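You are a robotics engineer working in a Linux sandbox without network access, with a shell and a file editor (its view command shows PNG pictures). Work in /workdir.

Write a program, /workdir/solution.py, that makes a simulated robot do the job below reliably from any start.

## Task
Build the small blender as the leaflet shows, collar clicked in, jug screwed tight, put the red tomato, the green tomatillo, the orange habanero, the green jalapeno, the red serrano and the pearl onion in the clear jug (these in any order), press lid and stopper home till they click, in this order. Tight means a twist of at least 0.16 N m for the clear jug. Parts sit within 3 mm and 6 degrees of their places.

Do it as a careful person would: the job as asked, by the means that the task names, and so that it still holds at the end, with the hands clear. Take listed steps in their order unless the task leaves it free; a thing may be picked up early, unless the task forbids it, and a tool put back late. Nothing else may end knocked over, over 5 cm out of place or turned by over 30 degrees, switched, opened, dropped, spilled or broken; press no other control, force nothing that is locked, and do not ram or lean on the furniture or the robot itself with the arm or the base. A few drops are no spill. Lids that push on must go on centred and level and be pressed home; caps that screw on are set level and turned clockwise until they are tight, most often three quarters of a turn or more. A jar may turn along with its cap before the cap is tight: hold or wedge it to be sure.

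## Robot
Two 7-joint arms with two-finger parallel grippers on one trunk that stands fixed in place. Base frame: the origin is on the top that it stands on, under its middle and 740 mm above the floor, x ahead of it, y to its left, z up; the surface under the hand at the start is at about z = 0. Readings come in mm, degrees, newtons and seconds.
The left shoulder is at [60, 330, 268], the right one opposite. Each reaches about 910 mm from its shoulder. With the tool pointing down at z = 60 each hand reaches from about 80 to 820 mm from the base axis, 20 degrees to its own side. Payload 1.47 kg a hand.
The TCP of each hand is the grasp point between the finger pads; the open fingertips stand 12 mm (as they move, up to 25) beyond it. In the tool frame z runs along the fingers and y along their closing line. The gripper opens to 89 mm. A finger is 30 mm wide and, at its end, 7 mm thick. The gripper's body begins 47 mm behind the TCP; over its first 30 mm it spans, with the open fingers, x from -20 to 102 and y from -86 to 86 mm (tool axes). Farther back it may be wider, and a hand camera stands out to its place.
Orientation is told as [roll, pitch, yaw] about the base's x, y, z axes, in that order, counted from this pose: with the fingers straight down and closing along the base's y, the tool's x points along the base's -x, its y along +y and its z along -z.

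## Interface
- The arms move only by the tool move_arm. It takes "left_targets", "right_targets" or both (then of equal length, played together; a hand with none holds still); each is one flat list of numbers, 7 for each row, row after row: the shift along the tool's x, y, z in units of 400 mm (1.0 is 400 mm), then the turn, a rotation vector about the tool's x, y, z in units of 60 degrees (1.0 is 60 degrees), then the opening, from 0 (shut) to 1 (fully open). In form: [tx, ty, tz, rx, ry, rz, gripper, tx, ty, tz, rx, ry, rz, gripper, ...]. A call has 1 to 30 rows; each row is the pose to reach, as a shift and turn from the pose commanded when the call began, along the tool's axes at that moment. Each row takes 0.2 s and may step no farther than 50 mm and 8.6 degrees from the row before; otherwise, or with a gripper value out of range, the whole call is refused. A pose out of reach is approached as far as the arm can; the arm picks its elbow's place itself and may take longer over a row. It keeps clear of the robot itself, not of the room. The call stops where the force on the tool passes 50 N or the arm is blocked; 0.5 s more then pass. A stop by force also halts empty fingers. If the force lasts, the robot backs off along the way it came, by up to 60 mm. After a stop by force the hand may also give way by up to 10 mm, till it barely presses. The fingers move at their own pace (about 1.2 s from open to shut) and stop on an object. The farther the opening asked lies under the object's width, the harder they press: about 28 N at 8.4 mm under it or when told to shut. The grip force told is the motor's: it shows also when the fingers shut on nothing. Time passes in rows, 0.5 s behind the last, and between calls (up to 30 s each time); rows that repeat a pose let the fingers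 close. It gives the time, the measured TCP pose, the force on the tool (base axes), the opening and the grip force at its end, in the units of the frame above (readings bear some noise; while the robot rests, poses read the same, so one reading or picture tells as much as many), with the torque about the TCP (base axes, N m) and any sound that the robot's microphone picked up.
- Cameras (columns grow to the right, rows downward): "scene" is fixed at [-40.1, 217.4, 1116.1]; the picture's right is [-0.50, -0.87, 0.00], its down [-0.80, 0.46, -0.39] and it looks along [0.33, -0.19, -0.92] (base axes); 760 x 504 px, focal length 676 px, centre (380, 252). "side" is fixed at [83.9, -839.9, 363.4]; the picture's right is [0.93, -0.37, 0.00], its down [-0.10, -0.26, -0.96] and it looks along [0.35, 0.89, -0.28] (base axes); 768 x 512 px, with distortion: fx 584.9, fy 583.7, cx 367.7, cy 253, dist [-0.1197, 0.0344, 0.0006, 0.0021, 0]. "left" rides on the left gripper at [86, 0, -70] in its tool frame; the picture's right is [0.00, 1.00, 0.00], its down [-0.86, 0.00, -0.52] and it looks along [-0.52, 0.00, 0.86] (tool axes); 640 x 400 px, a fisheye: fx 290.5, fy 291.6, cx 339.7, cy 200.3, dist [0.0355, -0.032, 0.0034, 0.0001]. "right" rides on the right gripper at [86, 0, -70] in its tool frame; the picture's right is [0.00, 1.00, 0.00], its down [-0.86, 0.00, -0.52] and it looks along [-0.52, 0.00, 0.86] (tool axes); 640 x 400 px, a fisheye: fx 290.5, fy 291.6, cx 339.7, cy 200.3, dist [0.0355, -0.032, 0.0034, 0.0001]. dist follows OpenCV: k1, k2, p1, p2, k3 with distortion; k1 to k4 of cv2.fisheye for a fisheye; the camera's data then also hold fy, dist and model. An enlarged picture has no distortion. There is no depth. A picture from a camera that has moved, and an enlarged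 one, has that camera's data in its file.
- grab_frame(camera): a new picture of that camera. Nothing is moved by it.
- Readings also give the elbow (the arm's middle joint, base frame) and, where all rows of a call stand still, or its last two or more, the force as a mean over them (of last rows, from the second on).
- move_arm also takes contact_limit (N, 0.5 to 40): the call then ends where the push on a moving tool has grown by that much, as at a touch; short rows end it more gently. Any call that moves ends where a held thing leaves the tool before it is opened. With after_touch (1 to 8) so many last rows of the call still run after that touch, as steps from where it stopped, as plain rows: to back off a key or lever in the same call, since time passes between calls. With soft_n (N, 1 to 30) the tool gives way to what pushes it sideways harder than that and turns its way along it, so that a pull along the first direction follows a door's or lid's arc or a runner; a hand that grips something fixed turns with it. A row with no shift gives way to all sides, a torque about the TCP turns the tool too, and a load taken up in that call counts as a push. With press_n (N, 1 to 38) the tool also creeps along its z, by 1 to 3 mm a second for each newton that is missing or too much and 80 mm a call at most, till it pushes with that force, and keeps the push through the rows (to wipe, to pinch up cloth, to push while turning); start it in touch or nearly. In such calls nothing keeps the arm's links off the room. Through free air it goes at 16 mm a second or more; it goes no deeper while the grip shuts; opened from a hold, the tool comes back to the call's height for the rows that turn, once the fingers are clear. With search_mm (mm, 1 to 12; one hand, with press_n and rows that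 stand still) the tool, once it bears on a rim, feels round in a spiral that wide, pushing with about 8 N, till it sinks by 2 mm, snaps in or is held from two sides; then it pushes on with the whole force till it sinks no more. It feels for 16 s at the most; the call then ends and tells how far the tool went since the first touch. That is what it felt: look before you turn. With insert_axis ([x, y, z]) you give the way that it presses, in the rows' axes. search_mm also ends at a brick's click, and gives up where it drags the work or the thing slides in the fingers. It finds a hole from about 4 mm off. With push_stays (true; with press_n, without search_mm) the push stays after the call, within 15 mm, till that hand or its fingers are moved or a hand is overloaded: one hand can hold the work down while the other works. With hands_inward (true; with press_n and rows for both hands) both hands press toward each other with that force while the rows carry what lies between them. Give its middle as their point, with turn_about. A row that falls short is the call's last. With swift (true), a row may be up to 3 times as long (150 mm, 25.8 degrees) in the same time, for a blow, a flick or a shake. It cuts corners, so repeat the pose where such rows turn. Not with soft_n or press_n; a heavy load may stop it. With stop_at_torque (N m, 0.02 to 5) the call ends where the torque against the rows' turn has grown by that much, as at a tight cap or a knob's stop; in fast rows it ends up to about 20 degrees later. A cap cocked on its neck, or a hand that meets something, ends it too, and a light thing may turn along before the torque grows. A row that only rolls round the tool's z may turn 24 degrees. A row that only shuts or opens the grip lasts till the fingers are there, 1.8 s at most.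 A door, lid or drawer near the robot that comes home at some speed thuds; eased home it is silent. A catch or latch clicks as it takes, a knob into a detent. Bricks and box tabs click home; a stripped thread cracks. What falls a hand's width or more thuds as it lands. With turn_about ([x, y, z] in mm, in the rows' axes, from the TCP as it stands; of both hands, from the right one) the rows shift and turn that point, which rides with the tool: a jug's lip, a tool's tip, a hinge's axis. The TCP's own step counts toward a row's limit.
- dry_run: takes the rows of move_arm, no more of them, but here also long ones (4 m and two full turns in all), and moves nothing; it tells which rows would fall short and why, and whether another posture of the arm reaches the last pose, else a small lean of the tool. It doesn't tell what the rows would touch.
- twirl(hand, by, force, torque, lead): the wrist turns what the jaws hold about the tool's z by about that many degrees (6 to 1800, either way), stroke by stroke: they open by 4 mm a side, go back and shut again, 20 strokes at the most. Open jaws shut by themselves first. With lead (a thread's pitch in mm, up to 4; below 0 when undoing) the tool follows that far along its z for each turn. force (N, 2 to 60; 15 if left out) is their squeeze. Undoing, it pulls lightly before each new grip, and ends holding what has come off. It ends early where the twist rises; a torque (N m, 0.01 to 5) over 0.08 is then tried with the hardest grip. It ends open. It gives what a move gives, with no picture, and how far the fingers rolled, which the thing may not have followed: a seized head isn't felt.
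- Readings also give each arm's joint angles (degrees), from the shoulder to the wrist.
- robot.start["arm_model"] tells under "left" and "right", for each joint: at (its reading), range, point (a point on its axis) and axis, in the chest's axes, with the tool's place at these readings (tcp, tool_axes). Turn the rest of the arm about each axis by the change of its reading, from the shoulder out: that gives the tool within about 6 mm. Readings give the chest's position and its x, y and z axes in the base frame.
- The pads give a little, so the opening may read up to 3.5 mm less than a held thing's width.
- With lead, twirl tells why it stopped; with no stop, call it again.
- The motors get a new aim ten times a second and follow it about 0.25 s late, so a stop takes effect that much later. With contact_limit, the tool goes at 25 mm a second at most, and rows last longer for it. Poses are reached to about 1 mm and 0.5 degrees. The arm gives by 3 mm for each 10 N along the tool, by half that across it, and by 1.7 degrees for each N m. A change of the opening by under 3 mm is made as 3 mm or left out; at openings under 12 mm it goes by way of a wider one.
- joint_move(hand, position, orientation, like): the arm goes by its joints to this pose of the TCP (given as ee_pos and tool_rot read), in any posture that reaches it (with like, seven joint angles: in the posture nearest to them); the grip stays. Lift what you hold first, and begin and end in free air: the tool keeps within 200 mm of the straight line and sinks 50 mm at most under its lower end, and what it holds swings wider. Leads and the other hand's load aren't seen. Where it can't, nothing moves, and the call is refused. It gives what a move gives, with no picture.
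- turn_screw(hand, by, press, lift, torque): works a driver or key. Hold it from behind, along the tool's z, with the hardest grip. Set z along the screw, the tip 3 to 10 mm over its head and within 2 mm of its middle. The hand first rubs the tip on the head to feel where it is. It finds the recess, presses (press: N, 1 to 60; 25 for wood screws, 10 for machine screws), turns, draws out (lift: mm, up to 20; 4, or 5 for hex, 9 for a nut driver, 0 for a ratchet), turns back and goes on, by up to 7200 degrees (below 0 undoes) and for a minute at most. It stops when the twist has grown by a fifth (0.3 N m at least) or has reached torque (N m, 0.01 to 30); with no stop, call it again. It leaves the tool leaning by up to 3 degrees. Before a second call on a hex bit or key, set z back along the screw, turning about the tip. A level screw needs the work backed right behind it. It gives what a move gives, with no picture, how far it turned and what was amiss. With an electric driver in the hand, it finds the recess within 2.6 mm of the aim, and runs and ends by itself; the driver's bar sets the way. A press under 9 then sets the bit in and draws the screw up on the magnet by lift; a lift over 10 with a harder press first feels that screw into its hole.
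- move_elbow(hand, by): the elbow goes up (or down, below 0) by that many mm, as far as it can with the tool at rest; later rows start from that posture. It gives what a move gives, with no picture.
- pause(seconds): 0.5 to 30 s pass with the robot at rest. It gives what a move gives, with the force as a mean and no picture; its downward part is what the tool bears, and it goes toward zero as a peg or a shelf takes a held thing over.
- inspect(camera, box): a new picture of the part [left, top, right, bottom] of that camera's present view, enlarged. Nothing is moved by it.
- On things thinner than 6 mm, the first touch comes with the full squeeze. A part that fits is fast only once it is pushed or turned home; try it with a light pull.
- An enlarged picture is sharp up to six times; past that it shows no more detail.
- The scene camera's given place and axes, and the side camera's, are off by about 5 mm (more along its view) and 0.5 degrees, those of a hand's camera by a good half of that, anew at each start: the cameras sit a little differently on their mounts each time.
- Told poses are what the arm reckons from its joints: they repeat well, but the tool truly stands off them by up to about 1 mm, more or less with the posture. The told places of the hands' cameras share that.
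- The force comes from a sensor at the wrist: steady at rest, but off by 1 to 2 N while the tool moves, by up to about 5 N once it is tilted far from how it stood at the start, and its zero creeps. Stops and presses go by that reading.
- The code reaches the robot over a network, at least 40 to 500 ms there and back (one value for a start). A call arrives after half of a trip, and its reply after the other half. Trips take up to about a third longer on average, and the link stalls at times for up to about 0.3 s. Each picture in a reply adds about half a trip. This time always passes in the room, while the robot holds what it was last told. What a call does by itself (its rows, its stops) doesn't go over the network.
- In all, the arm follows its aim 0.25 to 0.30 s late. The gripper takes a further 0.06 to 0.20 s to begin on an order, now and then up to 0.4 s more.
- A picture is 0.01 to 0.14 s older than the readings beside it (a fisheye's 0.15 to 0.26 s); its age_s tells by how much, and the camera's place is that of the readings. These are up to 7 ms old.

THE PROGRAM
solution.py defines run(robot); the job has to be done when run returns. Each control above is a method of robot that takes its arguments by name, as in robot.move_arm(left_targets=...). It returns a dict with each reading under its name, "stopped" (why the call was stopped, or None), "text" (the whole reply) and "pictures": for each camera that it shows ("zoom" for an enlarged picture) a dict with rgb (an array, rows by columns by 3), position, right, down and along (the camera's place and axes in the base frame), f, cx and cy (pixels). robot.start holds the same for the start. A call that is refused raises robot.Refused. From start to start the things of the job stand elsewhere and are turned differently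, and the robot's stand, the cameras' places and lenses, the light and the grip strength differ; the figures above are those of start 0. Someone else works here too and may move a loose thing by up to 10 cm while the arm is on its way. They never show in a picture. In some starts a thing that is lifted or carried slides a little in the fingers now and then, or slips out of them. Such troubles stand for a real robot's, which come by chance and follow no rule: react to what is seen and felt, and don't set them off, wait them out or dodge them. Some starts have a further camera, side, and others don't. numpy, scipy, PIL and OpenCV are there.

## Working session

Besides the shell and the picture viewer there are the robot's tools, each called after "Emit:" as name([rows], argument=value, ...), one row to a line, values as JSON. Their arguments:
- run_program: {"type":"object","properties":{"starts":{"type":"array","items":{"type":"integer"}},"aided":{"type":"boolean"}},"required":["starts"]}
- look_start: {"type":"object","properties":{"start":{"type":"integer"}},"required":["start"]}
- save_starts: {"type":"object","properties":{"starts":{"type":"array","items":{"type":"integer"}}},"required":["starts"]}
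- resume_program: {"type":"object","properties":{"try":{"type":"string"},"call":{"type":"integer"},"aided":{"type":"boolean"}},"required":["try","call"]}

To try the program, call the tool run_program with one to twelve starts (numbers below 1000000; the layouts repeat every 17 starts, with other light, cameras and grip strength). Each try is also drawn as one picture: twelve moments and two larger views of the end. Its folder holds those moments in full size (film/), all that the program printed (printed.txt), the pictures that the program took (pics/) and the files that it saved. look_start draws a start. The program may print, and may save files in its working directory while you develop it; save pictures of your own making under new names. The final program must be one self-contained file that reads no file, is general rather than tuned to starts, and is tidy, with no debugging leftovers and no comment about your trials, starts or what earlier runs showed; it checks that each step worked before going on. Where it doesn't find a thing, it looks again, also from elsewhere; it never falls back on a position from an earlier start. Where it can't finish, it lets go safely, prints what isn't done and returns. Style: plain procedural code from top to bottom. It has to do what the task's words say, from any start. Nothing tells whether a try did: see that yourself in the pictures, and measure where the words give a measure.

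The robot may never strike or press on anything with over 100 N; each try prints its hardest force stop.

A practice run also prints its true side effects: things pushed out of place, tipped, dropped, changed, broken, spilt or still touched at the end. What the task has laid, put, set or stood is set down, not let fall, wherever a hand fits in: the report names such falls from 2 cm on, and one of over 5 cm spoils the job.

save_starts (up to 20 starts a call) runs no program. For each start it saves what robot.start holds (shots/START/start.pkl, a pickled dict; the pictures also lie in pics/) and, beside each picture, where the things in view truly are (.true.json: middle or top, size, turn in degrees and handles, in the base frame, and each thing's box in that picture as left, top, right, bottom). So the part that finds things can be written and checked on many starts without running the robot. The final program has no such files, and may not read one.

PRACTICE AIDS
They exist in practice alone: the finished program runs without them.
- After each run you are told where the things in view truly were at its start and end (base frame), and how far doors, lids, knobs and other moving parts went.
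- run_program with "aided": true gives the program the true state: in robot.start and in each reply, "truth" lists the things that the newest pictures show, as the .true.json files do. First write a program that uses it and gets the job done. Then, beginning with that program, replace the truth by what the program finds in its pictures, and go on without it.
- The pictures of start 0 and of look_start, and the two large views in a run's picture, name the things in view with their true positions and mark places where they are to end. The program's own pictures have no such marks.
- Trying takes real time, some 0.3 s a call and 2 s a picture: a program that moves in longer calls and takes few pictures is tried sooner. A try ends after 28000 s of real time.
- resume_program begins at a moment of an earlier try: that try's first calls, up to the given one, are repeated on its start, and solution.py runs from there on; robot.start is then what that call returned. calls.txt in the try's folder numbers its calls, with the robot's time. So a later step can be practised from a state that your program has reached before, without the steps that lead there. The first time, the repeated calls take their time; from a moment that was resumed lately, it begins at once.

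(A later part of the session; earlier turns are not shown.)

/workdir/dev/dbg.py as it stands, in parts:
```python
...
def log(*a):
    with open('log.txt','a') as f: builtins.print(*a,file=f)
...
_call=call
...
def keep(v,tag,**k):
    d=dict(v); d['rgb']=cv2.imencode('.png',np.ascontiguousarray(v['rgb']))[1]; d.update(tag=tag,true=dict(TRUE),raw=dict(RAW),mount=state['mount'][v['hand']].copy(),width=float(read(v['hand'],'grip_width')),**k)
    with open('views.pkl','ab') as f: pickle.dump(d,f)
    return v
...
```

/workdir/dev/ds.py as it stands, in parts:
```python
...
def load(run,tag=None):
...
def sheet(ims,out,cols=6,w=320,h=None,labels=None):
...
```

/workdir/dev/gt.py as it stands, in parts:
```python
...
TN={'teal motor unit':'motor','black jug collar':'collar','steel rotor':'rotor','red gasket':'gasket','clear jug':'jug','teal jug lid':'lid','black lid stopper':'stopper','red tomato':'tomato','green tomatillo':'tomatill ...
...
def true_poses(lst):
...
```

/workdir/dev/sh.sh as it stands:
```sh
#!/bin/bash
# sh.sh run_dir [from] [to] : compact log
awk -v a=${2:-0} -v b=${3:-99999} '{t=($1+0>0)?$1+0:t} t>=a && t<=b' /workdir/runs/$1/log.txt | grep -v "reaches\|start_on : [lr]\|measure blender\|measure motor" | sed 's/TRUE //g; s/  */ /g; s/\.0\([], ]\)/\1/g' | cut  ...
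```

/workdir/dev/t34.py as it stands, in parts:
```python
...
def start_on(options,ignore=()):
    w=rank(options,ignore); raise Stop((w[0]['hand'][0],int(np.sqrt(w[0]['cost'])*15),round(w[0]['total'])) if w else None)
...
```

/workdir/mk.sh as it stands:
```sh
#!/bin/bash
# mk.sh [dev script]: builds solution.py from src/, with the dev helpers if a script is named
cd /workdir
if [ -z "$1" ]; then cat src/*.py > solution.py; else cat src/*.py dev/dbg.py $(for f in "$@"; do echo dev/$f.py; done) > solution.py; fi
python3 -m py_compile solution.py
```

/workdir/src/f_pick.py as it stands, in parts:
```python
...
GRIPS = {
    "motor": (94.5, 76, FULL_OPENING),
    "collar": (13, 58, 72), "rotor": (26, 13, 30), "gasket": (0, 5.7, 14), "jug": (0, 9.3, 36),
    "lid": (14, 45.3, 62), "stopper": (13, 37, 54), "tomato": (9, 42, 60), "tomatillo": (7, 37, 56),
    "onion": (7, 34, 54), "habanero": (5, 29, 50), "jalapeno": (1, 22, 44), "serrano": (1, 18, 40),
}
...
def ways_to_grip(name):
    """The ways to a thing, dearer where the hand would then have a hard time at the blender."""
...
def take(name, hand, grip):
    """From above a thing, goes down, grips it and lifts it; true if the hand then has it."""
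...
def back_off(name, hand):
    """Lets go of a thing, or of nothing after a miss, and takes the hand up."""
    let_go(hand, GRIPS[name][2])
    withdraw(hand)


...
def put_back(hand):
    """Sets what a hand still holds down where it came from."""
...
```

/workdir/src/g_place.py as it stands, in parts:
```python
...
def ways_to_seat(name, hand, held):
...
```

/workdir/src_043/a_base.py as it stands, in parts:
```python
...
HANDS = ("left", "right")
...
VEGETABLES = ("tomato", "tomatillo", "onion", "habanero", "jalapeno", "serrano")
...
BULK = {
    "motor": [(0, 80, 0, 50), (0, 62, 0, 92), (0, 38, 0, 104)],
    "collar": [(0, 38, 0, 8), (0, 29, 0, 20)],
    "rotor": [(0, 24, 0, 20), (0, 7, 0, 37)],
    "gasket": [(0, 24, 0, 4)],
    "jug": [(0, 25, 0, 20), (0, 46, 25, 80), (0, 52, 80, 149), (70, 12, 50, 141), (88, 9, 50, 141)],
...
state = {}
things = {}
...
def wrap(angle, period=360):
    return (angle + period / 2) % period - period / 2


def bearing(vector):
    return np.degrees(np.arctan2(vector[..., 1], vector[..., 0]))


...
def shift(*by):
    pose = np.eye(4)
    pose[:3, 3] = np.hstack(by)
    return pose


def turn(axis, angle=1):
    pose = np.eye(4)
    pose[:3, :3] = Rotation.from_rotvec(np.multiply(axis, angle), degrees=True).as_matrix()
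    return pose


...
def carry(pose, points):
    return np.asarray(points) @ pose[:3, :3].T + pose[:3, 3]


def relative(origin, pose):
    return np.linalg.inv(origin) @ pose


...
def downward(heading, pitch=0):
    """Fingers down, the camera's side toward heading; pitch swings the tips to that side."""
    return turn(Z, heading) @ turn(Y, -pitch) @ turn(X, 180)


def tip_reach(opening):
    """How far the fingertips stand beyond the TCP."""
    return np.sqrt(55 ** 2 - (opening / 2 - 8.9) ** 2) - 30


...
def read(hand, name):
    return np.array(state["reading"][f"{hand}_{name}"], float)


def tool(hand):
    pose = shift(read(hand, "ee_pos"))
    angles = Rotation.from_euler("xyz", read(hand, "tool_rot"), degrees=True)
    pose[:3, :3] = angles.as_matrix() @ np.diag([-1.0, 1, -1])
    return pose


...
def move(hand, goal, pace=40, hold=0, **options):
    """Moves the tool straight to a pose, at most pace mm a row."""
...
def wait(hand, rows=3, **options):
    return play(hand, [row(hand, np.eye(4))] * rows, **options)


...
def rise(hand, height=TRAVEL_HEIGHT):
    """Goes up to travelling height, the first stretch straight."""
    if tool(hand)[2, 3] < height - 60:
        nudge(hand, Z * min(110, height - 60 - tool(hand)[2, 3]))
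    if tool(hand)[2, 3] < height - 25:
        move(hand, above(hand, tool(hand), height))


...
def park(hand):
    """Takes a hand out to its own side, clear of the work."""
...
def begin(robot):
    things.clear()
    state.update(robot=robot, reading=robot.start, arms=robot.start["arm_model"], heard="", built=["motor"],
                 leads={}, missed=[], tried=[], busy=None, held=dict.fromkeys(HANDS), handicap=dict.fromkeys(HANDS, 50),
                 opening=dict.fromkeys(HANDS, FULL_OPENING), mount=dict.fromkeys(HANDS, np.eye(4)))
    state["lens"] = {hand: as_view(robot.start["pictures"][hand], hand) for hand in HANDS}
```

```bash
cd /workdir; export W=170; for a in "23 255 380" "25 255 450" "27 240 356" "35 240 266" "29 235 460"; do set -- $a; echo "== $1"; dev/sh.sh 044_start$1 $2 $3 | grep -v "survey\|sight gasket\|swing"; done
```

```text
== 23
 255 measure gasket: #26 sup 0.93 err [-0.08 -0.07 0.48] tilt 0.6/0
 261 touch right: False short [-0.55 0.19 0.09] F [0.1 0.4 0.3] 
 266 take gasket right: True w=5.6 f=26.9 gasket [287, 144, 143] yaw -89 tilt 1 z [141, 146]
 279 measure gasket: #29 sup 0.88 err [-0.81 2.76 -0.27] tilt 12.5/12
 279 bring gasket right: True
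 285 settle right: foot [ 0.07 0.59 122.67]
 288 touch right: True short [ 0.5 0.4 11.4] F [ 0. -0.3 0.9] [ 0.57 0.99 112.07]gasket [394, -195, 114] yaw -170 tilt 12 z [107, 121]
 288 lower gasket right: True
 301 find_blender : left
 318 measure gasket: #34 sup 0.84 err [-2.58 0.85 -0.13] tilt 13.3/12
 318 bring gasket right: True
 326 settle right: foot [ 0.28 0.38 122.83]
 329 touch right: True short [ 0.1 -0.2 11.2] F [0.3 0.6 0.8] [ 0.33 0.18 112.05]gasket [393, -195, 114] yaw -110 tilt 12 z [107, 121]
 329 lower gasket right: True
 342 find_blender : left
 358 measure gasket: #39 sup 0.87 err [ 2.26 1.42 -0.69] tilt 12.1/12
 358 bring gasket right: True
 365 settle right: foot [ 0.8 0.46 122.6 ]
 368 touch right: True short [-0.2 0. 10.5] F [-0.8 0.1 0.9] [ 0.6 0.46 111.1 ]gasket [394, -195, 114] yaw 131 tilt 13 z [106, 121]
 368 lower gasket right: True
 370 put_in gasket: gasket [393, -196, 106] yaw 131 tilt 12 z [98, 113]
== 25
 261 touch right: False short [-0.41 0.56 -0.17] F [ 0.2 0.2 -0.7] 
 266 take gasket right: True w=4.8 f=26.5 gasket [229, 76, 144] yaw -90 tilt 2 z [141, 147]
 276 measure gasket: #29 sup 0.90 err [2.74 0.07 0.11] tilt 11.9/11
 276 bring gasket right: True
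 283 settle right: foot [ 0.2 -0.37 122.03]
 286 touch right: True short [ 0.9 0.3 12.7] F [-0.4 0.1 0.1] [ 1.07 -0.12 112.73]gasket [333, -173, 115] yaw -98 tilt 12 z [107, 123]
 286 lower gasket right: True
 300 find_blender : left
 315 measure gasket: #34 sup 0.85 err [-0.57 -2.18 -1.27] tilt 11.9/12
 315 bring gasket right: True
 322 settle right: foot [ -0.81 -1.07 123.46]
 324 touch right: True short [ 1. 0.3 10.3] F [ 0.5 0.5 -0.2] [ 0.15 -0.81 111.78]gasket [332, -173, 114] yaw 172 tilt 13 z [106, 123]
 324 lower gasket right: True
 339 find_blender : left
 354 measure gasket: #39 sup 0.86 err [ 2.29 2.58 -0.17] tilt 12.7/13
 354 bring gasket right: True
 361 settle right: foot [ 0.69 0.07 122.55]
 364 touch right: True short [-0.1 -0.2 11.8] F [-0.2 -1. 1.2] [ 0.62 -0.18 112.34]gasket [332, -172, 114] yaw -38 tilt 13 z [105, 123]
 364 lower gasket right: True
 377 touch right: True short [-0.3 0.1 5. ] F [ 0.1 -0.3 -0.1] [-101.79 247.47 16.94]gasket [229, 76, 19] yaw -91 tilt 1 z [16, 21]
BACKOFF 376.6 gasket [208.8 80.6 43.1] 4.8 25.7 gasket [229, 76, 19] yaw -91 tilt 1 z [16, 21]
 393 measure gasket: #40 sup 0.86 err [ 0.07 1.08 -0.27] tilt 0.8/0
 402 measure gasket: #41 sup 0.94 err [-0.47 1.28 -0.07] tilt 0.3/0
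 415 touch left: True short [-0.04 -0.86 1.79] F [1. 0.6 1.3] 
 419 take gasket left: True w=4.4 f=25.9 gasket [229, 76, 144] yaw -87 tilt 2 z [141, 147]
 430 measure gasket: #44 sup 0.91 err [ 2.58 1.62 -0.32] tilt 11.4/11
 430 bring gasket left: True
 437 settle left: foot [ 0.78 1. 122.19]
 440 touch left: True short [-0.1 -0.1 10. ] F [-0.4 1.3 1. ] [ 0.68 0.9 110.19]gasket [333, -171, 112] yaw -139 tilt 13 z [104, 121]
 440 lower gasket left: True
 443 put_in gasket: gasket [331, -172, 105] yaw -139 tilt 9 z [98, 112]
== 27
 240 measure gasket: #25 sup 0.81 err [-0. 1.81 -0.78] tilt 0.2/0
 252 measure gasket: #26 sup 0.94 err [ 0.65 -0.88 0.26] tilt 0.5/0
 258 touch right: False short [0.45 0.85 1.54] F [-0.1 0.3 3.1] 
BACKOFF 263.3 gasket [263.8 136.7 168.7] 0 22.8 gasket [271, 118, 41] yaw -96 tilt 0 z [39, 43]
 278 measure gasket: #27 sup 0.80 err [-1.39 5.18 -5.75] tilt 8.8/11
 292 measure gasket: #28 sup 0.91 err [ 0.26 1.5 -0.73] tilt 10.6/11
 304 touch right: False short [ 0.18 -0.37 -0.93] F [-0.1 -0.2 0.2] 
 309 take gasket right: True w=5.1 f=26.9 gasket [243, 151, 141] yaw -120 tilt 11 z [132, 150]
 322 measure gasket: #31 sup 0.78 err [ 0.14 1.96 -0.48] tilt 11.4/10
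 322 bring gasket right: True
 330 settle right: foot [ 0.62 1.16 122.92]
 333 touch right: True short [ 0.1 -0.2 12.5] F [0.4 0.6 1. ] [ 0.72 0.96 113.42]gasket [399, -193, 115] yaw 142 tilt 12 z [106, 124]
 333 lower gasket right: True
 346 find_blender : left
BACKOFF 354.4 gasket [ 411.4 -200.6 270.6] 0 23.4 gasket [301, -505, 372] yaw 91 tilt 30 z [354, 391]
== 35
 246 measure gasket: #26 sup 0.92 err [-0.53 -0.89 -0.32] tilt 0.2/0
 259 touch right: True short [-0.58 0.21 2.44] F [ 1. 0.9 -0.1] 
BACKOFF 264 gasket [311.8 58.4 170.2] 0 20.3 gasket [292, 66, 43] yaw -73 tilt 0 z [41, 45]
== 29
 237 measure gasket: #25 sup 0.91 err [ 1.63 -0.13 -8.17] tilt 21.1/0
 249 measure gasket: #26 sup 0.88 err [-1.01 0.91 0.41] tilt 0.0/0
 [move_arm t=252.8 stop=None reach=True heard=None]
 253 take gasket right: False w=14 f=0.1 gasket [274, 331, 18] yaw -87 tilt 0 z [16, 20]
BACKOFF 252.8 gasket [282.1 310. 81. ] 14 0.1 gasket [274, 331, 18] yaw -87 tilt 0 z [16, 20]
 266 measure gasket: #27 sup 0.80 err [-0.16 -0.34 -0.51] tilt 0.8/0
 279 measure gasket: #28 sup 0.93 err [-0.47 0.96 0.65] tilt 0.6/0
 290 touch right: False short [ 0.11 0.06 -0.16] F [-0.4 0.3 0.3] 
 294 take gasket right: True w=5.5 f=27.1 gasket [274, 330, 143] yaw -84 tilt 1 z [141, 145]
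 305 measure gasket: #31 sup 0.82 err [-1.66 2.4 1.21] tilt 13.4/13
 305 bring gasket right: True
 312 settle right: foot [ -0.13 0.54 122.75]
 315 touch right: True short [-0.4 0.3 12.3] F [-0.6 0.2 0.9] [ -0.56 0.79 113.04]gasket [400, 77, 114] yaw -124 tilt 13 z [105, 122]
 315 lower gasket right: True
 329 find_blender : left
 342 measure gasket: #36 sup 0.80 err [1.39 1.7 1.76] tilt 13.7/18
 342 bring gasket right: True
 350 settle right: foot [ 1.13 0.61 123.35]
 352 touch right: True short [-0.7 0.1 11. ] F [-0.5 -0.2 0.8] [ 0.41 0.72 112.35]gasket [401, 77, 112] yaw -179 tilt 16 z [101, 124]
 352 lower gasket right: True
 365 find_blender : left
 380 measure gasket: #41 sup 0.79 err [-1.99 0.08 2.72] tilt 14.2/16
 380 bring gasket right: True
 382 settle right: foot [ -0.54 -0.26 122.55]
 385 touch right: True short [ 0.1 -0.3 12.9] F [-0.5 -0.2 1. ] [ -0.44 -0.56 113.45]gasket [400, 75, 113] yaw -58 tilt 14 z [103, 123]
 385 lower gasket right: True
BACKOFF 393.9 gasket [294.2 329.6 84.7] 0 22.5 gasket [256, 281, 374] yaw -76 tilt 13 z [366, 382]
 408 measure gasket: #42 sup 0.86 err [ 0.32 -3.64 -3.78] tilt 18.8/19
 417 measure gasket: #43 sup 0.93 err [ 0.62 -2.6 -1.13] tilt 18.9/19
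 425 touch left: True short [ 0.57 -0.29 1.92] F [ 0.3 -0.2 1. ] 
 429 take gasket left: True w=4.5 f=25.5 gasket [272, 319, 144] yaw -92 tilt 20 z [134, 155]
 440 measure gasket: #46 sup 0.88 err [-0.56 -2.71 0.33] tilt 13.0/13
 440 bring gasket left: True
 447 settle left: foot [ 0.08 -1.12 121.98]
 450 touch left: True short [-0.2 0.2 9.7] F [0.2 0.5 1. ] [ -0.12 -0.92 109.68]gasket [401, 74, 111] yaw -11 tilt 13 z [103, 120]
 450 lower gasket left: True
 452 put_in gasket: gasket [403, 76, 103] yaw -11 tilt 5 z [99, 108]
```

```bash
cd /workdir; for r in runs/039_start* runs/043_start* runs/044_start*; do echo "$(basename $r): $(grep -E "take gasket.*True|touch .*TRUE gasket|put_in gasket" $r/log.txt | sed -E 's/.*take gasket (.).*w=([0-9.]+).*/| \1 w\2/; s/.*touch.*\] \[ *(-?[0-9.]+) +(-?[0-9.]+) +(-?[0-9.]+) *\]TRUE.*/z\3/; s/.*put_in.*, ([0-9.]+)\] yaw.*tilt ([0-9]+).*/-> \1 t\2/' | tr '\n' ' ')"; done; cat > dev/t30.py <<'E'
exec(open('/workdir/dev/ds.py').read())
V=[]
for r in ('044_start23','044_start25','043_start5','043_start1','044_start27','044_start35'):
    V+=[v for v in load('/workdir/runs/'+r,'sight_load') if v['load'][0]=='gasket'][:1]
V+=[v for v in load('/workdir/runs/044_start23','sight_blender') if v['load'] and v['load'][0]=='gasket'][:2]
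V+=[v for v in load('/workdir/runs/044_start23','sight_blender') if v['no']==31]
sheet([(255*(v['rgb']/255.)**0.6) for v in V],'m1.png',4,450,450,[f"{v['start']} {v['no']} {v['tag']}" for v in V])
E
python3 dev/t30.py
```

```text
039_start0: 
039_start1: | r w4.5    314       touch right: True short [-0.29  0.33  7.95] F [-0.1 -0.4  0.8] TRUE gasket [401.0, -172.0, 111.0] yaw -125.0 tilt 13 z [101.0, 120.0] -> 104.0 t8 
039_start10: | r w4.8    279       touch right: True short [0.45 0.32 7.9 ] F [0.  0.3 0.4] TRUE gasket [400.0, -195.0, 110.0] yaw -98.0 tilt 13 z [101.0, 120.0] -> 106.0 t12 
039_start11: | r w4.4    343       touch right: True short [ 0.19 -0.11  9.68] F [ 0.1  0.7 -0.1] TRUE gasket [347.0, -313.0, 112.0] yaw -121.0 tilt 13 z [103.0, 120.0] -> 105.0 t10 
039_start12: | r w4.3    278       touch right: True short [ 0.44  0.03 10.92] F [-0.1 -0.3  0.4] TRUE gasket [403.0, 75.0, 114.0] yaw -116.0 tilt 12 z [105.0, 122.0] -> 106.0 t11 
039_start14: 
039_start2: | r w5.1    299       touch right: True short [ 0.04  0.11 13.5 ] F [ 0.   0.7 -0.7] TRUE gasket [324.0, -125.0, 116.0] yaw -101.0 tilt 10 z [109.0, 124.0]    343       touch right: True short [ 0.22  0.08 13.24] F [-0.3  0.7  0.2] TRUE gasket [324.0, -124.0, 115.0] yaw -101.0 tilt 12 z [107.0, 123.0]    385       touch right: True short [ 0.45  0.26 11.92] F [-0.2  0.6  0.1] TRUE gasket [324.0, -124.0, 115.0] yaw -101.0 tilt 14 z [105.0, 124.0]    398     touch right: True short [-0.1 -0.3  4.6] F [-0.6  0.7  0.3] TRUE gasket [223.0, 129.0, 19.0] yaw -92.0 tilt 3 z [16.0, 23.0] | r w5.1    462       touch right: True short [-0.02 -0.34 12.76] F [-0.3  0.6  0.1] TRUE gasket [324.0, -125.0, 115.0] yaw -103.0 tilt 12 z [107.0, 123.0]    504       touch right: True short [-0.06 -0.27 13.3 ] F [-0.7  0.5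 -0.2] TRUE gasket [324.0, -125.0, 115.0] yaw -102.0 tilt 12 z [107.0, 123.0]    545       touch right: True short [ 0.41  0.16 13.36] F [-0.6  1.   0. ] TRUE gasket [324.0, -125.0, 115.0] yaw -102.0 tilt 12 z [108.0, 123.0]    557     touch right: True short [-0.1 -0.3  5. ] F [-0.6  0.8  0.1] TRUE gasket [224.0, 130.0, 20.0] yaw -93.0 tilt 5 z [15.0, 25.0] | r w4.3    622       touch right: True short [0.24 0.33 9.27] F [-0.4  1.  -0.3] TRUE gasket [324.0, -124.0, 111.0] yaw -68.0 tilt 14 z [101.0, 122.0] -> 104.0 t8 
039_start3: | l w5.0    352       touch left: True short [ 0.27 -0.27  9.26] F [ 0.3 -0.1  1.7] TRUE gasket [318.0, -243.0, 112.0] yaw -128.0 tilt 12 z [104.0, 121.0] -> 104.0 t8 
039_start5: 
039_start6: | r w4.3    297       touch right: True short [-0.11 -0.12  9.72] F [ 0.4 -0.7  0.3] TRUE gasket [394.0, -196.0, 112.0] yaw -95.0 tilt 13 z [103.0, 122.0] -> 105.0 t10 
039_start7: | r w4.7    534       touch right: True short [0.03 0.33 8.67] F [-0.5 -0.3  0.2] TRUE gasket [365.0, -160.0, 111.0] yaw -82.0 tilt 15 z [100.0, 121.0] -> 106.0 t12 
039_start8: | r w4.4 | l w5.2    354       touch left: True short [-0.18  0.08 13.48] F [-0.3  0.2  1.3] TRUE gasket [331.0, -173.0, 116.0] yaw 133.0 tilt 8 z [109.0, 122.0]    385       touch left: True short [-0.11 -0.29 11.76] F [-1.1  0.1  1.5] TRUE gasket [331.0, -173.0, 114.0] yaw 136.0 tilt 11 z [108.0, 121.0]    421       touch left: True short [ 0.09 -0.27 12.17] F [-0.5 -0.6  1.6] TRUE gasket [331.0, -173.0, 114.0] yaw 136.0 tilt 12 z [107.0, 122.0]    432     touch left: True short [ 0.  -1.   5.5] F [-0.3 -0.1  0.9] TRUE gasket [334.0, -70.0, 8.0] yaw 131.0 tilt 12 z [0.0, 16.0] | l w5.2    487       touch left: True short [-0.58 -0.7  12.85] F [-0.7  0.2  1.2] TRUE gasket [331.0, -173.0, 115.0] yaw 137.0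 tilt 11 z [108.0, 121.0]    523       touch left: True short [ 0.08  0.29 10.37] F [-0.7  0.1  1.2] TRUE gasket [331.0, -173.0, 114.0] yaw 139.0 tilt 13 z [105.0, 123.0] -> 105.0 t9 
043_start0: | r w3.9 
043_start1: | r w4.5 z109.41 -> 104.0 t8 
043_start13: | r w5.6 z111.07 -> 105.0 t10 
043_start14: | r w4.3 z109.29 -> 104.0 t8 
043_start15: | l w4.4 z108.11 -> 103.0 t5 
043_start16: | l w4.3 z108.98 -> 106.0 t11 
043_start2: | r w4.9 z109.08 -> 106.0 t11 
043_start3: | l w4.7 z110.31 -> 105.0 t10 
043_start4: | r w4.4 z110.51 -> 106.0 t11 
043_start5: | r w4.4 z108.34 -> 106.0 t12 
043_start7: | r w4.3 z109.38 -> 108.0 t16 
043_start9: | l w4.3 z109.61 -> 104.0 t8 
044_start0: | r w4.5 z111.8 z112.12 | l w5.3 z111.99 z111.86 z111.41 -> 108.0 t164 
044_start23: | r w5.6 z112.07 z112.05 z111.1 -> 106.0 t12 
044_start24: | r w4.4 z109.27 -> 104.0 t8 
044_start25: | r w4.8 z112.73 z111.78 z112.34 z16.94 | l w4.4 z110.19 -> 105.0 t9 
044_start27: | r w5.1 z113.42 
044_start28: | r w4.4 z111.5 -> 104.0 t8 
044_start29: | r w5.5 z113.04 z112.35 z113.45 | l w4.5 z109.68 -> 103.0 t5 
044_start35: 
044_start37: | r w4.3 z109.63 -> 104.0 t8 
044_start43: | l w4.8 z110.34 -> 106.0 t11 
044_start48: | r w4.5 z111.65 z111.75 z112.1 z17.48 | r w4.5 z110.56 -> 104.0 t8 
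044_start5: | r w4.4 z108.56 -> 106.0 t11 
```

View /workdir/my/m1.png

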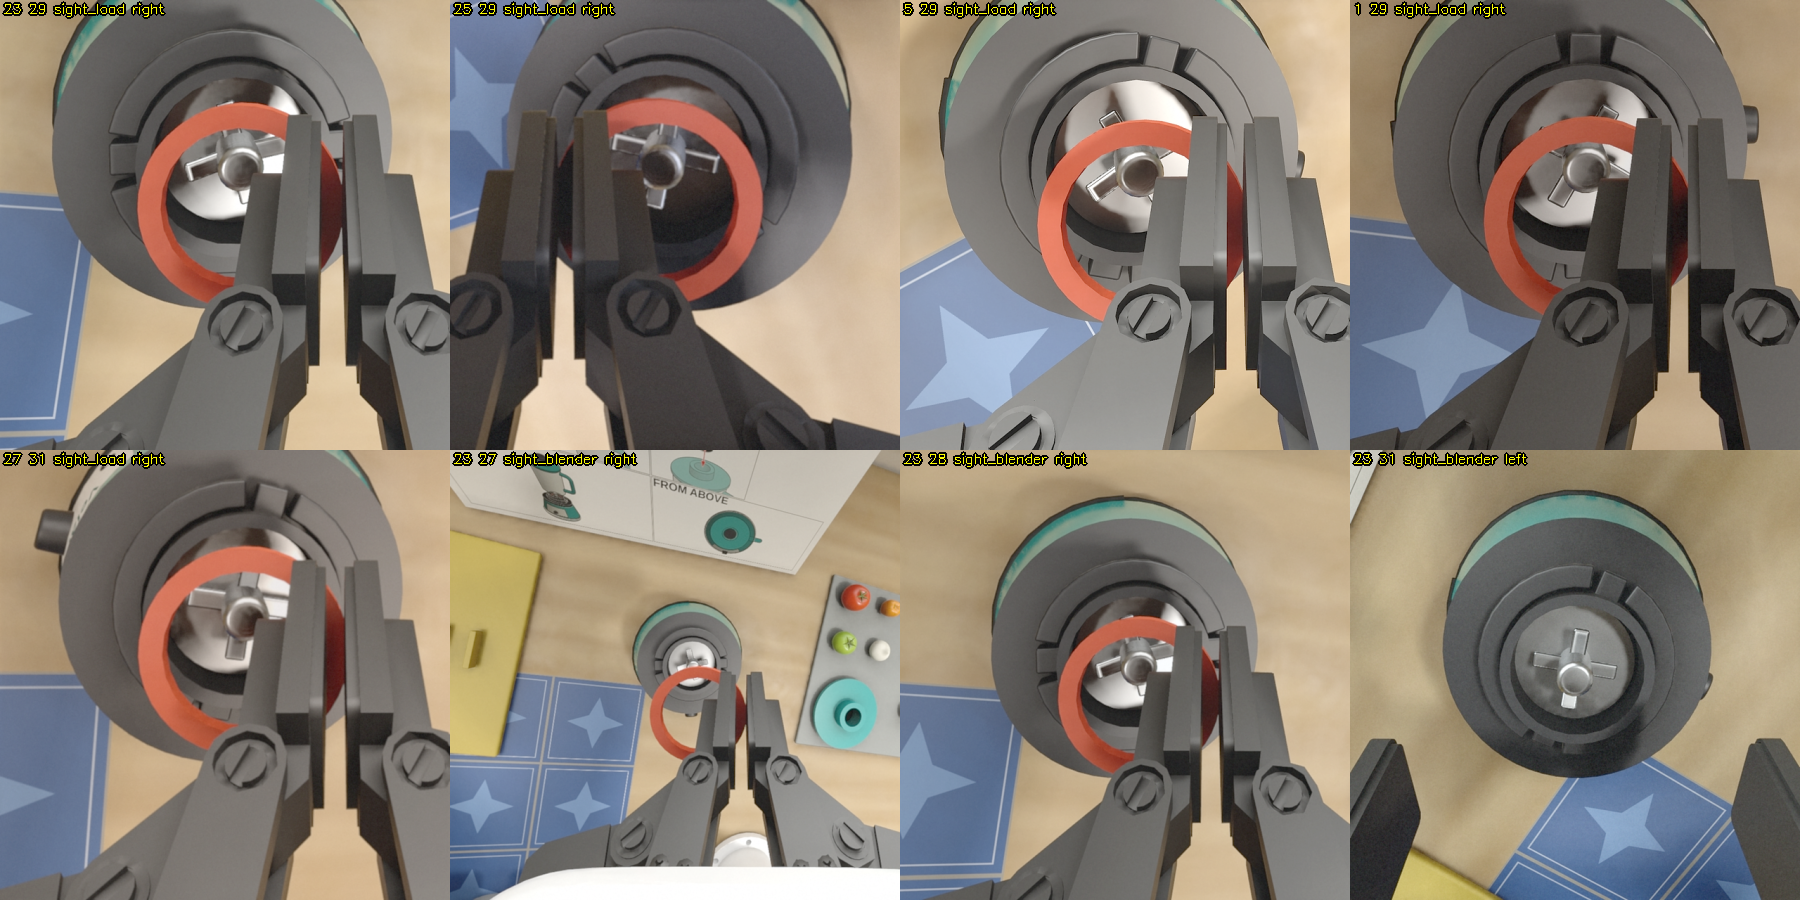

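```bash
cd /workdir; cat dev/dbg.py; export W=170; for a in "5 725 800" "28 715 765" "29 835 900" "25 720 770" "24 520 560"; do set -- $a; echo "== $1"; dev/sh.sh 044_start$1 $2 $3 | grep -v "survey\|swing"; done
```

```text
# ======== dev only
import sys,pickle,time
sys.path.insert(0,'/workdir/dev')
from gt import true_poses, truth_file, TN
np.set_printoptions(precision=2,suppress=True,linewidth=200)
import builtins
def log(*a):
    with open('log.txt','a') as f: builtins.print(*a,file=f)
LOG=[]; TRUE={}; TAG=['']; RAW={}
_call=call
def call(name,**k):
    r=_call(name,**k)
    t=r.get('truth')
    if t:
        t=t['things'] if isinstance(t,dict) else t
        TRUE.update(true_poses(t)); RAW.update({TN.get(x['name'],x['name']):x for x in t})
    if 'left_ee_pos' in r and ((r['stopped'] and not ('contact_limit' in k and 'force on th' in r['stopped'])) or 'out of reach' in r['text'] or r.get('heard')):
        log(f"      [{name} t={r['time_s']} stop={str(r['stopped'])[:100]} reach={'out of reach' in r['text']} heard={r.get('heard')}]")
    return r
def keep(v,tag,**k):
    d=dict(v); d['rgb']=cv2.imencode('.png',np.ascontiguousarray(v['rgb']))[1]; d.update(tag=tag,true=dict(TRUE),raw=dict(RAW),mount=state['mount'][v['hand']].copy(),width=float(read(v['hand'],'grip_width')),**k)
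    with open('views.pkl','ab') as f: pickle.dump(d,f)
    return v
def start_no():
    import os
    return int(os.getcwd().split('start')[-1])
== 5
 745 squeeze_gently right: TIGHTEN 31.3 -> 24.9 f 19.6
 [move_arm t=735.2 stop=stopped in row 4 (right hand): the held thing left the tool; the commanded pose is now the measured reach=False heard=None]
 759 squeeze_gently right: TIGHTEN 24.3 -> 15.6 f 0.1
BACKOFF 758.9 tomatillo [ 362.8 -536. 72.8] 15.6 0.1 tomatillo [363, -534, 23] yaw 124 tilt 4 z [6, 40]
 770 sight tomatillo right: #52 True err [ 0.45 -1.47 0.5 ] tilt 0.0/4
 780 sight tomatillo right: #53 True err [ 0.45 -1.47 0.5 ] tilt 0.0/4
 790 touch right: True short [ 0.15 -1.13 14.94] F [1.3 0.1 0.4] 
== 28
 722 touch right: True short [ 0.47 -0.17 14.39] F [-0.4 0.2 0.4] 
 [move_arm t=732.7 stop=stopped in row 2 (right hand): the held thing left the tool; the commanded pose is now the measured reach=False heard=None]
 736 take habanero right: True w=26.4 f=2.6 habanero [183, -665, 148] yaw -111 tilt 7 z [130, 165]
 [move_arm t=742.7 stop=None reach=False heard=thud]
 752 squeeze_gently right: TIGHTEN 24.5 -> 15.2 f 0.0
 754 put_in habanero: habanero [413, -290, 157] yaw 133 tilt 130 z [132, 181]
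 757 add_vegetable habanero: done habanero [413, -290, 157] yaw 133 tilt 130 z [132, 181]
 761 sight jalapeno right: #56 True err [-1. 1. 2.] tilt 0.0/28 yaw -6
== 29
 840 touch right: True short [ 0.43 0.1 14.69] F [-0.7 0.3 0.5] 
 [move_arm t=850.8 stop=stopped in row 2 (right hand): the held thing left the tool; the commanded pose is now the measured reach=False heard=None]
 864 squeeze_gently right: TIGHTEN 24.5 -> 15.5 f 0.0
BACKOFF 863.5 habanero [ 375.7 -419.9 89.4] 15.5 0 habanero [377, -420, 23] yaw -39 tilt 7 z [5, 40]
 873 sight habanero right: #72 True err [-1.08 0.11 0. ] tilt 0.0/7
 882 sight habanero right: #73 True err [2.25 0.11 0. ] tilt 0.0/7
 895 touch right: True short [ 0.35 -0.61 14.49] F [-0.2 0.5 0.8] 
== 25
 720 touch right: True short [ 0.2 -0.1 13.95] F [-0.6 0.2 0.3] 
 744 squeeze_gently right: TIGHTEN 37.1 -> 31.6 f 3.9
 [move_arm t=733.8 stop=stopped in row 4 (right hand): the held thing left the tool; the commanded pose is now the measured reach=False heard=None]
 746 take tomato right: True w=31.6 f=4.3 tomato [267, -440, 127] yaw 106 tilt 5 z [107, 147]
 757 bring tomato right: True
 762 touch right: False short [-0.24 0.66 -0.2 ] F [ 0. 0.2 -1. ] [ -0.34 0.82 191.6 ]tomato [332, -172, 190] yaw -149 tilt 4 z [170, 210]
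 762 lower tomato right: True
 763 put_in tomato: tomato [332, -172, 141] yaw -150 tilt 4 z [121, 161]
 769 add_vegetable tomato: done tomato [332, -172, 141] yaw -150 tilt 4 z [120, 161]
== 24
 523 touch right: True short [ 0.5 0.1 13.85] F [0.6 0.6 1.8] 
 540 squeeze_gently right: TIGHTEN 37.9 -> 37.5 f 4.2
 [move_arm t=535.3 stop=stopped in row 3 (right hand): the held thing left the tool; the commanded pose is now the measured reach=False heard=None]
 541 take tomato right: True w=37.5 f=3.7 tomato [313, -645, 126] yaw -127 tilt 5 z [105, 146]
 551 bring tomato right: True
 556 touch right: False short [-0.12 -0.43 0. ] F [0.7 0.4 0.6] [ 0.56 -0.04 191.4 ]tomato [364, -157, 197] yaw -51 tilt 5 z [176, 217]
 556 lower tomato right: True
 557 put_in tomato: tomato [360, -145, 139] yaw -58 tilt 30 z [109, 169]
```

```bash
cd /workdir; export W=210; for a in "0 560 725" "48 645 1100"; do set -- $a; echo "== $1"; dev/sh.sh 044_start$1 $2 $3 | grep -v "survey\|swing"; done
```

```text
== 0
 560 measure gasket: #61 sup 0.60 err [-0.26 0.62 -0.62] tilt 1.9/177
 560 sight_gasket right: z 100.4 tilt 1.9 gasket [318, 87, 103] yaw -93 tilt 177 z [99, 107]
 560 fit_gasket : done gasket [318, 87, 103] yaw -93 tilt 177 z [99, 107]
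 570 measure jug: #62 sup 0.78 ctr-err [1.66 0.51 2. ] yaw 1 tilt 86.7/85
 579 measure jug: #63 sup 0.50 ctr-err [ 1.16 -0.48 1.81] yaw 1 tilt 86.6/85
 591 touch left: False short [0.18 0.05 0.32] F [ 0. -0.2 -0.2] 
 596 take jug left: True w=9.2 f=27.9 jug [428, 469, 166] yaw 40 tilt 86 z [77, 256]
 before ctr-err [-4.26 -2.43 -2.17] yaw 1 tilt 0.1/3 foot [ 0.74 -0.83 129.17] motor err [-0.13 1.27 0. ] tilt 0.0/0 yaw -7 jug [339, 105, 206] yaw 45 tilt 3 z [127, 285]
 620 locate_foot : gap 0.32 moved [-0.59 0.84 -0.32]
 620 sight_hanging_jug left: True ctr-err [ 0.53 2.91 -1.68] yaw -1 tilt 3.4/3 foot [ 9.31 3.78 129.89] motor err [-0.13 1.27 0. ] tilt 0.0/0 yaw -7 jug [339, 104, 207] yaw 45 tilt 3 z [128, 285]
 620 bring jug left: True
 627 settle left: foot [ 0.22 -0.75 114.89]
 630 touch left: True short [0.6 0.3 8.4] F [-0.3 -0.8 -0.7] [ 1.14 -0.34 111.36]jug [335, 100, 188] yaw 48 tilt 2 z [111, 264]
 643 feel_in jug left: True took 13s by [-3.5 1.3 -0.6] jug [334, 101, 187] yaw 47 tilt 1 z [111, 264]
 645 orbit left: -21 tw 0.04 F [-1. 0.8 1.2] z 257.5 rel 93 m -67 [315, 84] foot 107 tilt 4
 647 orbit left: -20 tw 0.10 F [ 0.4 0.2 -0.4] z 257.7 rel 73 m -67 [315, 84] foot 106 tilt 6
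 650 orbit left: -20 tw 0.12 F [0.8 1.2 0.8] z 258.1 rel 53 m -67 [315, 84] foot 106 tilt 6
 651 touch left: False short [-0.5 0.5 -1.1] F [-0.2 1.4 -2.1] [ -3.48 -20.01 116.34]jug [338, 73, 193] yaw -14 tilt 6 z [112, 274]
 654 catch_thread left: False
 654 lower jug left: False
 667 find_blender : right
 before ctr-err [-1.43 0.74 0.7 ] yaw -3 tilt 0.2/1 foot [ -0.58 0.29 129.93] motor err [0.2 1.18 0. ] tilt 0.0/0 yaw -7 jug [313, 108, 204] yaw 109 tilt 1 z [127, 280]
 682 travel right: NO TRAVEL
 682 travel right: NO TRAVEL
 695 locate_foot : gap 0.25 moved [-0.51 0.28 -0.17]
 695 sight_hanging_jug left: True ctr-err [-1.23 3.25 -2.46] yaw -1 tilt 1.7/1 foot [ 0.59 0.85 127.46] motor err [0.2 1.18 0. ] tilt 0.0/0 yaw -7 jug [313, 108, 204] yaw 110 tilt 1 z [127, 280]
 695 bring jug left: True
 703 settle left: foot [ -0.69 0.13 114.41]
 705 touch left: True short [ 0.4 -0.7 6.5] F [ 0.2 -0.5 -0.3] [ -0.39 -0.9 108.84]jug [313, 105, 186] yaw 106 tilt 2 z [108, 263]
 708 orbit left: -20 tw 0.01 F [ 0.7 -0.7 -0.1] z 256.7 rel 153 m -67 [315, 84] foot 108 tilt 2
 710 orbit left: -20 tw 0.03 F [ 0.9 -1. -0.3] z 256.5 rel 133 m -67 [315, 84] foot 109 tilt 2
 712 orbit left: -20 tw -0.02 F [ 1.8 -0.7 0.2] z 256 rel 113 m -67 [315, 84] foot 108 tilt 2
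 713 touch left: False short [-0.5 1.3 -1.5] F [-0.1 -0.3 -2.3] [ -3.89 1.09 113.52]jug [331, 101, 190] yaw 46 tilt 2 z [113, 268]
 717 catch_thread left: False
 717 lower jug left: False
BACKOFF 721.1 jug [398.2 381.9 393. ] 0 21 jug [313, 104, 329] yaw 106 tilt 2 z [252, 406]
== 48
 653 measure jug: #53 sup 0.80 ctr-err [1.6 0.05 1.7 ] yaw -1 tilt 84.5/85
 663 measure jug: #54 sup 0.73 ctr-err [ 0.29 -2.03 -0.12] yaw -1 tilt 84.4/85
 673 touch left: False short [-0.71 0.63 0.19] F [0.9 0.2 0.1] 
 678 take jug left: True w=8.8 f=28.2 jug [469, 391, 167] yaw -69 tilt 83 z [76, 258]
 before ctr-err [ 0.07 3.03 -0.35] yaw -1 tilt 0.1/2 foot [ 0.4 0.45 128.94] motor err [0.69 0.55 0. ] tilt 0.0/0 yaw -1 jug [440, 63, 204] yaw 12 tilt 2 z [127, 282]
 712 locate_foot : gap 1.92 moved [-0.64 2.35 -0.39]
 712 sight_hanging_jug left: False ctr-err [ 0.87 2.93 -0.95] yaw -1 tilt 0.1/2 foot [ 0.2 0.35 129.34] motor err [0.69 0.55 0. ] tilt 0.0/0 yaw -1 jug [439, 63, 205] yaw 12 tilt 2 z [128, 281]
 712 bring jug left: False
 727 find_blender : right
 before ctr-err [-0.67 -2.54 0.22] yaw -1 tilt 0.3/2 foot [ -1.51 1.16 130.43] motor err [0.64 0.27 0. ] tilt 0.0/0 yaw -1 jug [394, 60, 205] yaw -168 tilt 2 z [128, 283]
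 746 travel right: NO TRAVEL
 746 travel right: NO TRAVEL
 746 travel right: NO TRAVEL
 762 locate_foot : gap 0.00 moved [-331.62 -89.48 176.18]
 762 sight_hanging_jug left: True ctr-err [-335.03 -90.27 176.97] yaw -1 tilt 1.7/2 foot [-337.75 -86.9 306.63] motor err [0.64 0.27 0. ] tilt 0.0/0 yaw -1 jug [394, 60, 205] yaw -168 tilt 2 z [128, 283]
 762 bring jug left: True
BACKOFF 766.4 jug [634.1 81. 185.4] 0 20.6 jug [394, 60, 205] yaw -168 tilt 2 z [128, 283]
 780 sight jug left: #65 False 
 784 measure jug: #66 sup 0.30 ctr-err [-6.56 -0.18 -3.8 ] yaw -69 tilt 84.7/81
 784 measure jug: #66 sup 0.28 ctr-err [-26. 2.65 -7.35] yaw -82 tilt 89.4/81
 784 sight jug left: #66 False 
 832 measure jug: #73 sup 0.72 ctr-err [1.5 1.11 0.42] yaw -0 tilt 80.7/81
 843 measure jug: #74 sup 0.74 ctr-err [ 1.73 -0.76 0.13] yaw -0 tilt 81.2/81
 858 touch left: False short [-0.21 -0.24 0.25] F [0.5 0.6 0.2] 
 863 take jug left: True w=8.5 f=28 jug [333, 261, 171] yaw -10 tilt 80 z [82, 260]
 before ctr-err [ 0.41 -1.45 -2.02] yaw -1 tilt 0.1/2 foot [ 0.68 -0.12 130.25] motor err [0.64 0.27 0. ] tilt 0.0/0 yaw -1 jug [439, 55, 207] yaw -18 tilt 2 z [130, 284]
 891 locate_foot : gap 0.02 moved [-300.13 -75.56 152.52]
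 891 sight_hanging_jug left: True ctr-err [-294.86 -75.55 152.22] yaw 0 tilt 1.8/2 foot [-292.61 -75.3 283.84] motor err [0.64 0.27 0. ] tilt 0.0/0 yaw -1 jug [439, 55, 207] yaw -18 tilt 2 z [130, 284]
 891 bring jug left: True
 [move_arm t=894.5 stop=stopped in row 8 (left hand): the force on the tool passed its limit at 55 N (the readings are from reach=False heard=None]
 894 settle left: foot [-215.89 -63.67 279.68]
 896 touch left: True short [-3.2 -1. 13.6] F [-3.3 -1.2 1.7] [-218.92 -64.96 282.44]jug [488, 59, 177] yaw -23 tilt 22 z [74, 280]
 922 feel_in jug left: False took 26s by [ -1. -0.1 -18.6] jug [509, 74, 179] yaw -15 tilt 8 z [94, 264]
 922 lower jug left: False
 938 find_blender : right
 before ctr-err [-90.29 291.52 141.7 ] yaw -2 tilt 2.3/11 foot [ 3.61 -5.07 142.5 ] motor err [0.65 0.17 0. ] tilt 0.0/0 yaw -1 jug [502, -255, 76] yaw -106 tilt 11 z [-12, 165]
 951 travel right: NO TRAVEL
 970 locate_foot : gap 0.00 moved [ 182.93 -116.24 161.58]
 970 sight_hanging_jug left: True ctr-err [ 93.63 178.32 299.99] yaw -3 tilt 2.6/11 foot [ 189.85 -118.11 301.26] motor err [0.65 0.17 0. ] tilt 0.0/0 yaw -1 jug [503, -256, 76] yaw -105 tilt 11 z [-12, 164]
 970 bring jug left: True
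 [move_arm t=974.1 stop=stopped in row 13 (left hand): the force on the tool passed its limit at 60 N (the readings are from reach=False heard=None]
 974 settle left: foot [ 87.34 -47.97 222.74]
 976 touch left: True short [-1. -6.6 19.7] F [ 0.2 -1.6 6.9] [ 84.17 -51.52 228.95]jug [439, -219, 65] yaw -94 tilt 59 z [-21, 151]
 1002 feel_in jug left: False took 26s by [ 2.9 0. -3.7] jug [455, -208, 76] yaw -78 tilt 49 z [-36, 187]
 1002 lower jug left: False
 1019 find_blender : right
 1019 start_on : NO WAY of 24
 1019 bring jug left: False
 1035 touch left: True short [-0.3 0.4 42.8] F [0. 1.2 0.3] [-245. 476.79 153.93]jug [300, 301, 64] yaw -35 tilt 63 z [-52, 181]
BACKOFF 1034.8 jug [309. 328.7 148.1] 7.2 27.2 jug [300, 301, 64] yaw -35 tilt 63 z [-52, 181]
 1048 sight jug left: #87 False ctr-err [-162.27 163.29 76.54] yaw 68 tilt 80.6/85
 1053 sight jug left: #88 False ctr-err [-162.27 163.29 76.54] yaw 68 tilt 80.6/85
 1061 measure jug: #89 sup 0.26 ctr-err [-325.43 -783.92 -6.3 ] yaw -32 tilt 83.2/85
 1061 measure jug: #89 sup 0.18 ctr-err [-243.75 -748.91 -4.52] yaw 171 tilt 88.6/85
 1061 sight jug right: #89 False ctr-err [-162.27 163.29 76.54] yaw 68 tilt 80.6/85
 1068 measure jug: #90 sup 0.20 ctr-err [ -318.46 -1031.79 -3.06] yaw 171 tilt 90.2/85
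 1068 sight jug right: #90 False ctr-err [-162.27 163.29 76.54] yaw 68 tilt 80.6/85
 1074 measure jug: #91 sup 0.39 ctr-err [ -50.59 -779.06 1.74] yaw -35 tilt 91.3/85
 1085 measure jug: #92 sup 0.19 ctr-err [ -44.75 -773.84 0.92] yaw -35 tilt 91.4/85
BACKOFF 1085.3 jug [ 424.2 -367.8 197.2] 88.5 0.1 jug [375, 441, 45] yaw -80 tilt 85 z [-43, 133]
 1099 measure jug: #93 sup 0.32 ctr-err [ -51.28 -783.18 1.72] yaw -37 tilt 93.7/85
 1099 measure jug: #93 sup 0.26 ctr-err [ -29.5 -730.65 -2.46] yaw -120 tilt 88.6/85
 1099 measure jug: #93 sup 0.21 ctr-err [ -10.55 -746.79 -1.49] yaw 4 tilt 84.6/85
 1099 sight jug right: #93 False ctr-err [ -50.59 -779.06 1.74] yaw -35 tilt 91.3/85
```

```bash
cd /workdir; python3 - <<'E'
s=open('dev/dbg.py').read()
a=s.index('_call=call'); b=s.index('def keep(')
s=s[:a]+'''_call=call
DRIFT={}; VERB=[0]
class _Proxy:
    def __init__(s,r): s.r=r; s.Refused=r.Refused; s.start=r.start
    def __getattr__(s,name):
        def f(**k):
            r=getattr(s.r,name)(**k)
            t=r.get('truth')
            if t:
                t=t['things'] if isinstance(t,dict) else t
                TRUE.update(true_poses(t)); RAW.update({TN.get(x['name'],x['name']):x for x in t}); now={TN.get(x['name']) for x in t}
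            if 'left_ee_pos' not in r: return r
            state['reading']=r
            quiet=r['stopped'] and (('contact_limit' in k and 'force on th' in r['stopped']) or ('left the tool' in r['stopped'] and not any(state['held'].values())))
            if (r['stopped'] and not quiet) or 'out of reach' in r['text'] or r.get('heard'):
                log(f"      [{name} t={r['time_s']} stop={str(r['stopped'])[:70]} reach={'out of reach' in r['text']} heard={r.get('heard')}]")
            for h in HANDS:
                if not state['held'][h]: continue
                n=state['held'][h][0]
                if not t or n not in now: continue
                rel=carry(np.linalg.inv(tool(h)),RAW[n]['centre']); key=(h,n,id(state['origin']))
                if key not in DRIFT: DRIFT[key]=carry(state['held'][h][1],relative(TRUE0[n],shift(RAW0[n]['centre']))[:3,3]) if 0 else REL0[h]
                if np.linalg.norm(rel-DRIFT[key])>(3.5 if n=='jug' else 1.9) or VERB[0]:
                    log(f"{r['time_s']:6.0f}       DRIFT {n} {name} {TAG[-1]} z={tool(h)[2,3]:.0f} by {(rel-DRIFT[key]).round(1)} w={read(h,'grip_width')} f={read(h,'grasp_force')}"); DRIFT[key]=rel
            return r
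        return f
REL0={}
_has_hold=has_hold
def has_hold(hand,name):
    if not state['held'][hand] and name in RAW: REL0[hand]=carry(np.linalg.inv(tool(hand)),RAW[name]['centre']); log(f"{state['reading']['time_s']:6.0f}       gripped {name} w={read(hand,'grip_width')} f={read(hand,'grasp_force')} rel {REL0[hand].round(1)}")
    return _has_hold(hand,name)
def call(name,**k):
    if not isinstance(state['robot'],_Proxy): state['robot']=_Proxy(state['robot'])
    return _call(name,**k)
'''+s[b:]
s=s.replace("carry(state['held'][h][1],relative(TRUE0[n],shift(RAW0[n]['centre']))[:3,3]) if 0 else REL0[h]","REL0.get(h,rel)")
open('dev/dbg.py','w').write(s)
E
cat > dev/x1.py <<'E'
# grip bench: vegetables and gasket by truth
_grips=grips; GP=[28,12,3,2.3,-3]
def grips(name):
    if name!='gasket': return _grips(name)
    p,dx,dz,z,tx=GP
    return [(turn(Z,h)@shift(tx,s*21.3,z)@downward(0,p)@shift(dx,0,dz-tip_reach(5.7)),0) for h in range(0,360,15) for s in(1,-1) if abs(wrap(bearing(things['gasket'][:3,0])+h+90*s-RIB[0],180))<16]
RIB=[90]
def true_now(n):
    r=RAW[n]; P=shift(*r['centre'][:2],{'gasket':r['centre'][2]-2}.get(n,8))@turn(Z,r['yaw']); return P
def trial(n):
    things[n]=true_now(n); state['tried'].clear()
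    way=start_on(ways_to_grip(n),[n])
    if not way: return
    h=way['hand']; move(h,way['path'][1])
    try:
        if take(n,h,way['grip']):
            w=start_on(ways_to_seat(n,h,state['held'][h][1]),['motor']); wait(h,10)
            if n=='gasket': park(h)
            log(f"       carried {n} w={read(h,'grip_width')} f={read(h,'grasp_force')}")
            put_back(h); return
    except Slipped: log('SLIPPED',n)
    back_off(n,h)
def run(robot):
    begin(robot); wait('left',1)
    for h in HANDS: state['handicap'][h]=0; rise(h)
    for h in HANDS: park(h)
    call('grab_frame',camera='scene'); wait('left',1)
    for n in TRUE:
        if n in BULK or n=='leaflet': things[n]=TRUE[n]
    things.pop('leaflet',None)
    RIB[0]=RAW['gasket']['yaw']
    for g in ([28,12,3,3,-3],[28,12,3,1,-3],[45,15,0,-1.5,0],[45,15,0,-3,0]):
        GP[:]=g; log('==== gasket',g)
        if RAW['gasket']['tilt']<4 and RAW['gasket']['centre'][2]>16: trial('gasket')
    for deep in 0,1:
        if deep:
            for n,z in dict(tomato=3,tomatillo=3,onion=3,habanero=2).items(): GRIPS[n]=(z,*GRIPS[n][1:])
        log('==== deep',deep)
        for n in VEGETABLES[:4]: trial(n)
E
./mk.sh log x1; python3 - <<'E'
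import json,glob
for n in range(17):
    t=[t for f in glob.glob(f'/workdir/shots/{n}/pics/*.true.json') for t in json.load(open(f))['things'] if t['name'] in('red gasket','yellow prep board')]
    print(n,{x['name'][:3]:(x['yaw'],x['size']) for x in t})
E
```

```text
0 {'red': (-90.0, [48.0, 48.0, 4.0]), 'yel': (-90.0, [290.0, 260.0, 19.0])}
1 {'red': (-89.0, [48.0, 48.0, 4.0]), 'yel': (-89.0, [290.0, 260.0, 19.0])}
2 {'red': (-90.0, [48.0, 48.0, 4.0]), 'yel': (-90.0, [290.0, 260.0, 19.0])}
3 {'red': (-88.0, [48.0, 48.0, 4.0]), 'yel': (-88.0, [290.0, 260.0, 19.0])}
4 {'red': (-90.0, [48.0, 48.0, 4.0]), 'yel': (-90.0, [290.0, 260.0, 19.0])}
5 {'red': (-90.0, [48.0, 48.0, 4.0])}
6 {'red': (-93.0, [48.0, 48.0, 4.0])}
7 {'red': (-90.0, [48.0, 48.0, 4.0])}
8 {'red': (-89.0, [48.0, 48.0, 4.0]), 'yel': (-89.0, [290.0, 260.0, 19.0])}
9 {'red': (-88.0, [48.0, 48.0, 4.0]), 'yel': (-88.0, [290.0, 260.0, 19.0])}
10 {'red': (-88.0, [48.0, 48.0, 4.0]), 'yel': (-88.0, [290.0, 260.0, 19.0])}
11 {'red': (-97.0, [48.0, 48.0, 4.0]), 'yel': (-97.0, [290.0, 260.0, 19.0])}
12 {'red': (-87.0, [48.0, 48.0, 4.0]), 'yel': (-87.0, [290.0, 260.0, 19.0])}
13 {'red': (-90.0, [48.0, 48.0, 4.0]), 'yel': (-90.0, [290.0, 260.0, 19.0])}
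14 {'red': (-94.0, [48.0, 48.0, 4.0]), 'yel': (-94.0, [290.0, 260.0, 19.0])}
15 {'red': (-90.0, [48.0, 48.0, 4.0])}
16 {'red': (-90.0, [48.0, 48.0, 4.0]), 'yel': (-90.0, [290.0, 260.0, 19.0])}
```

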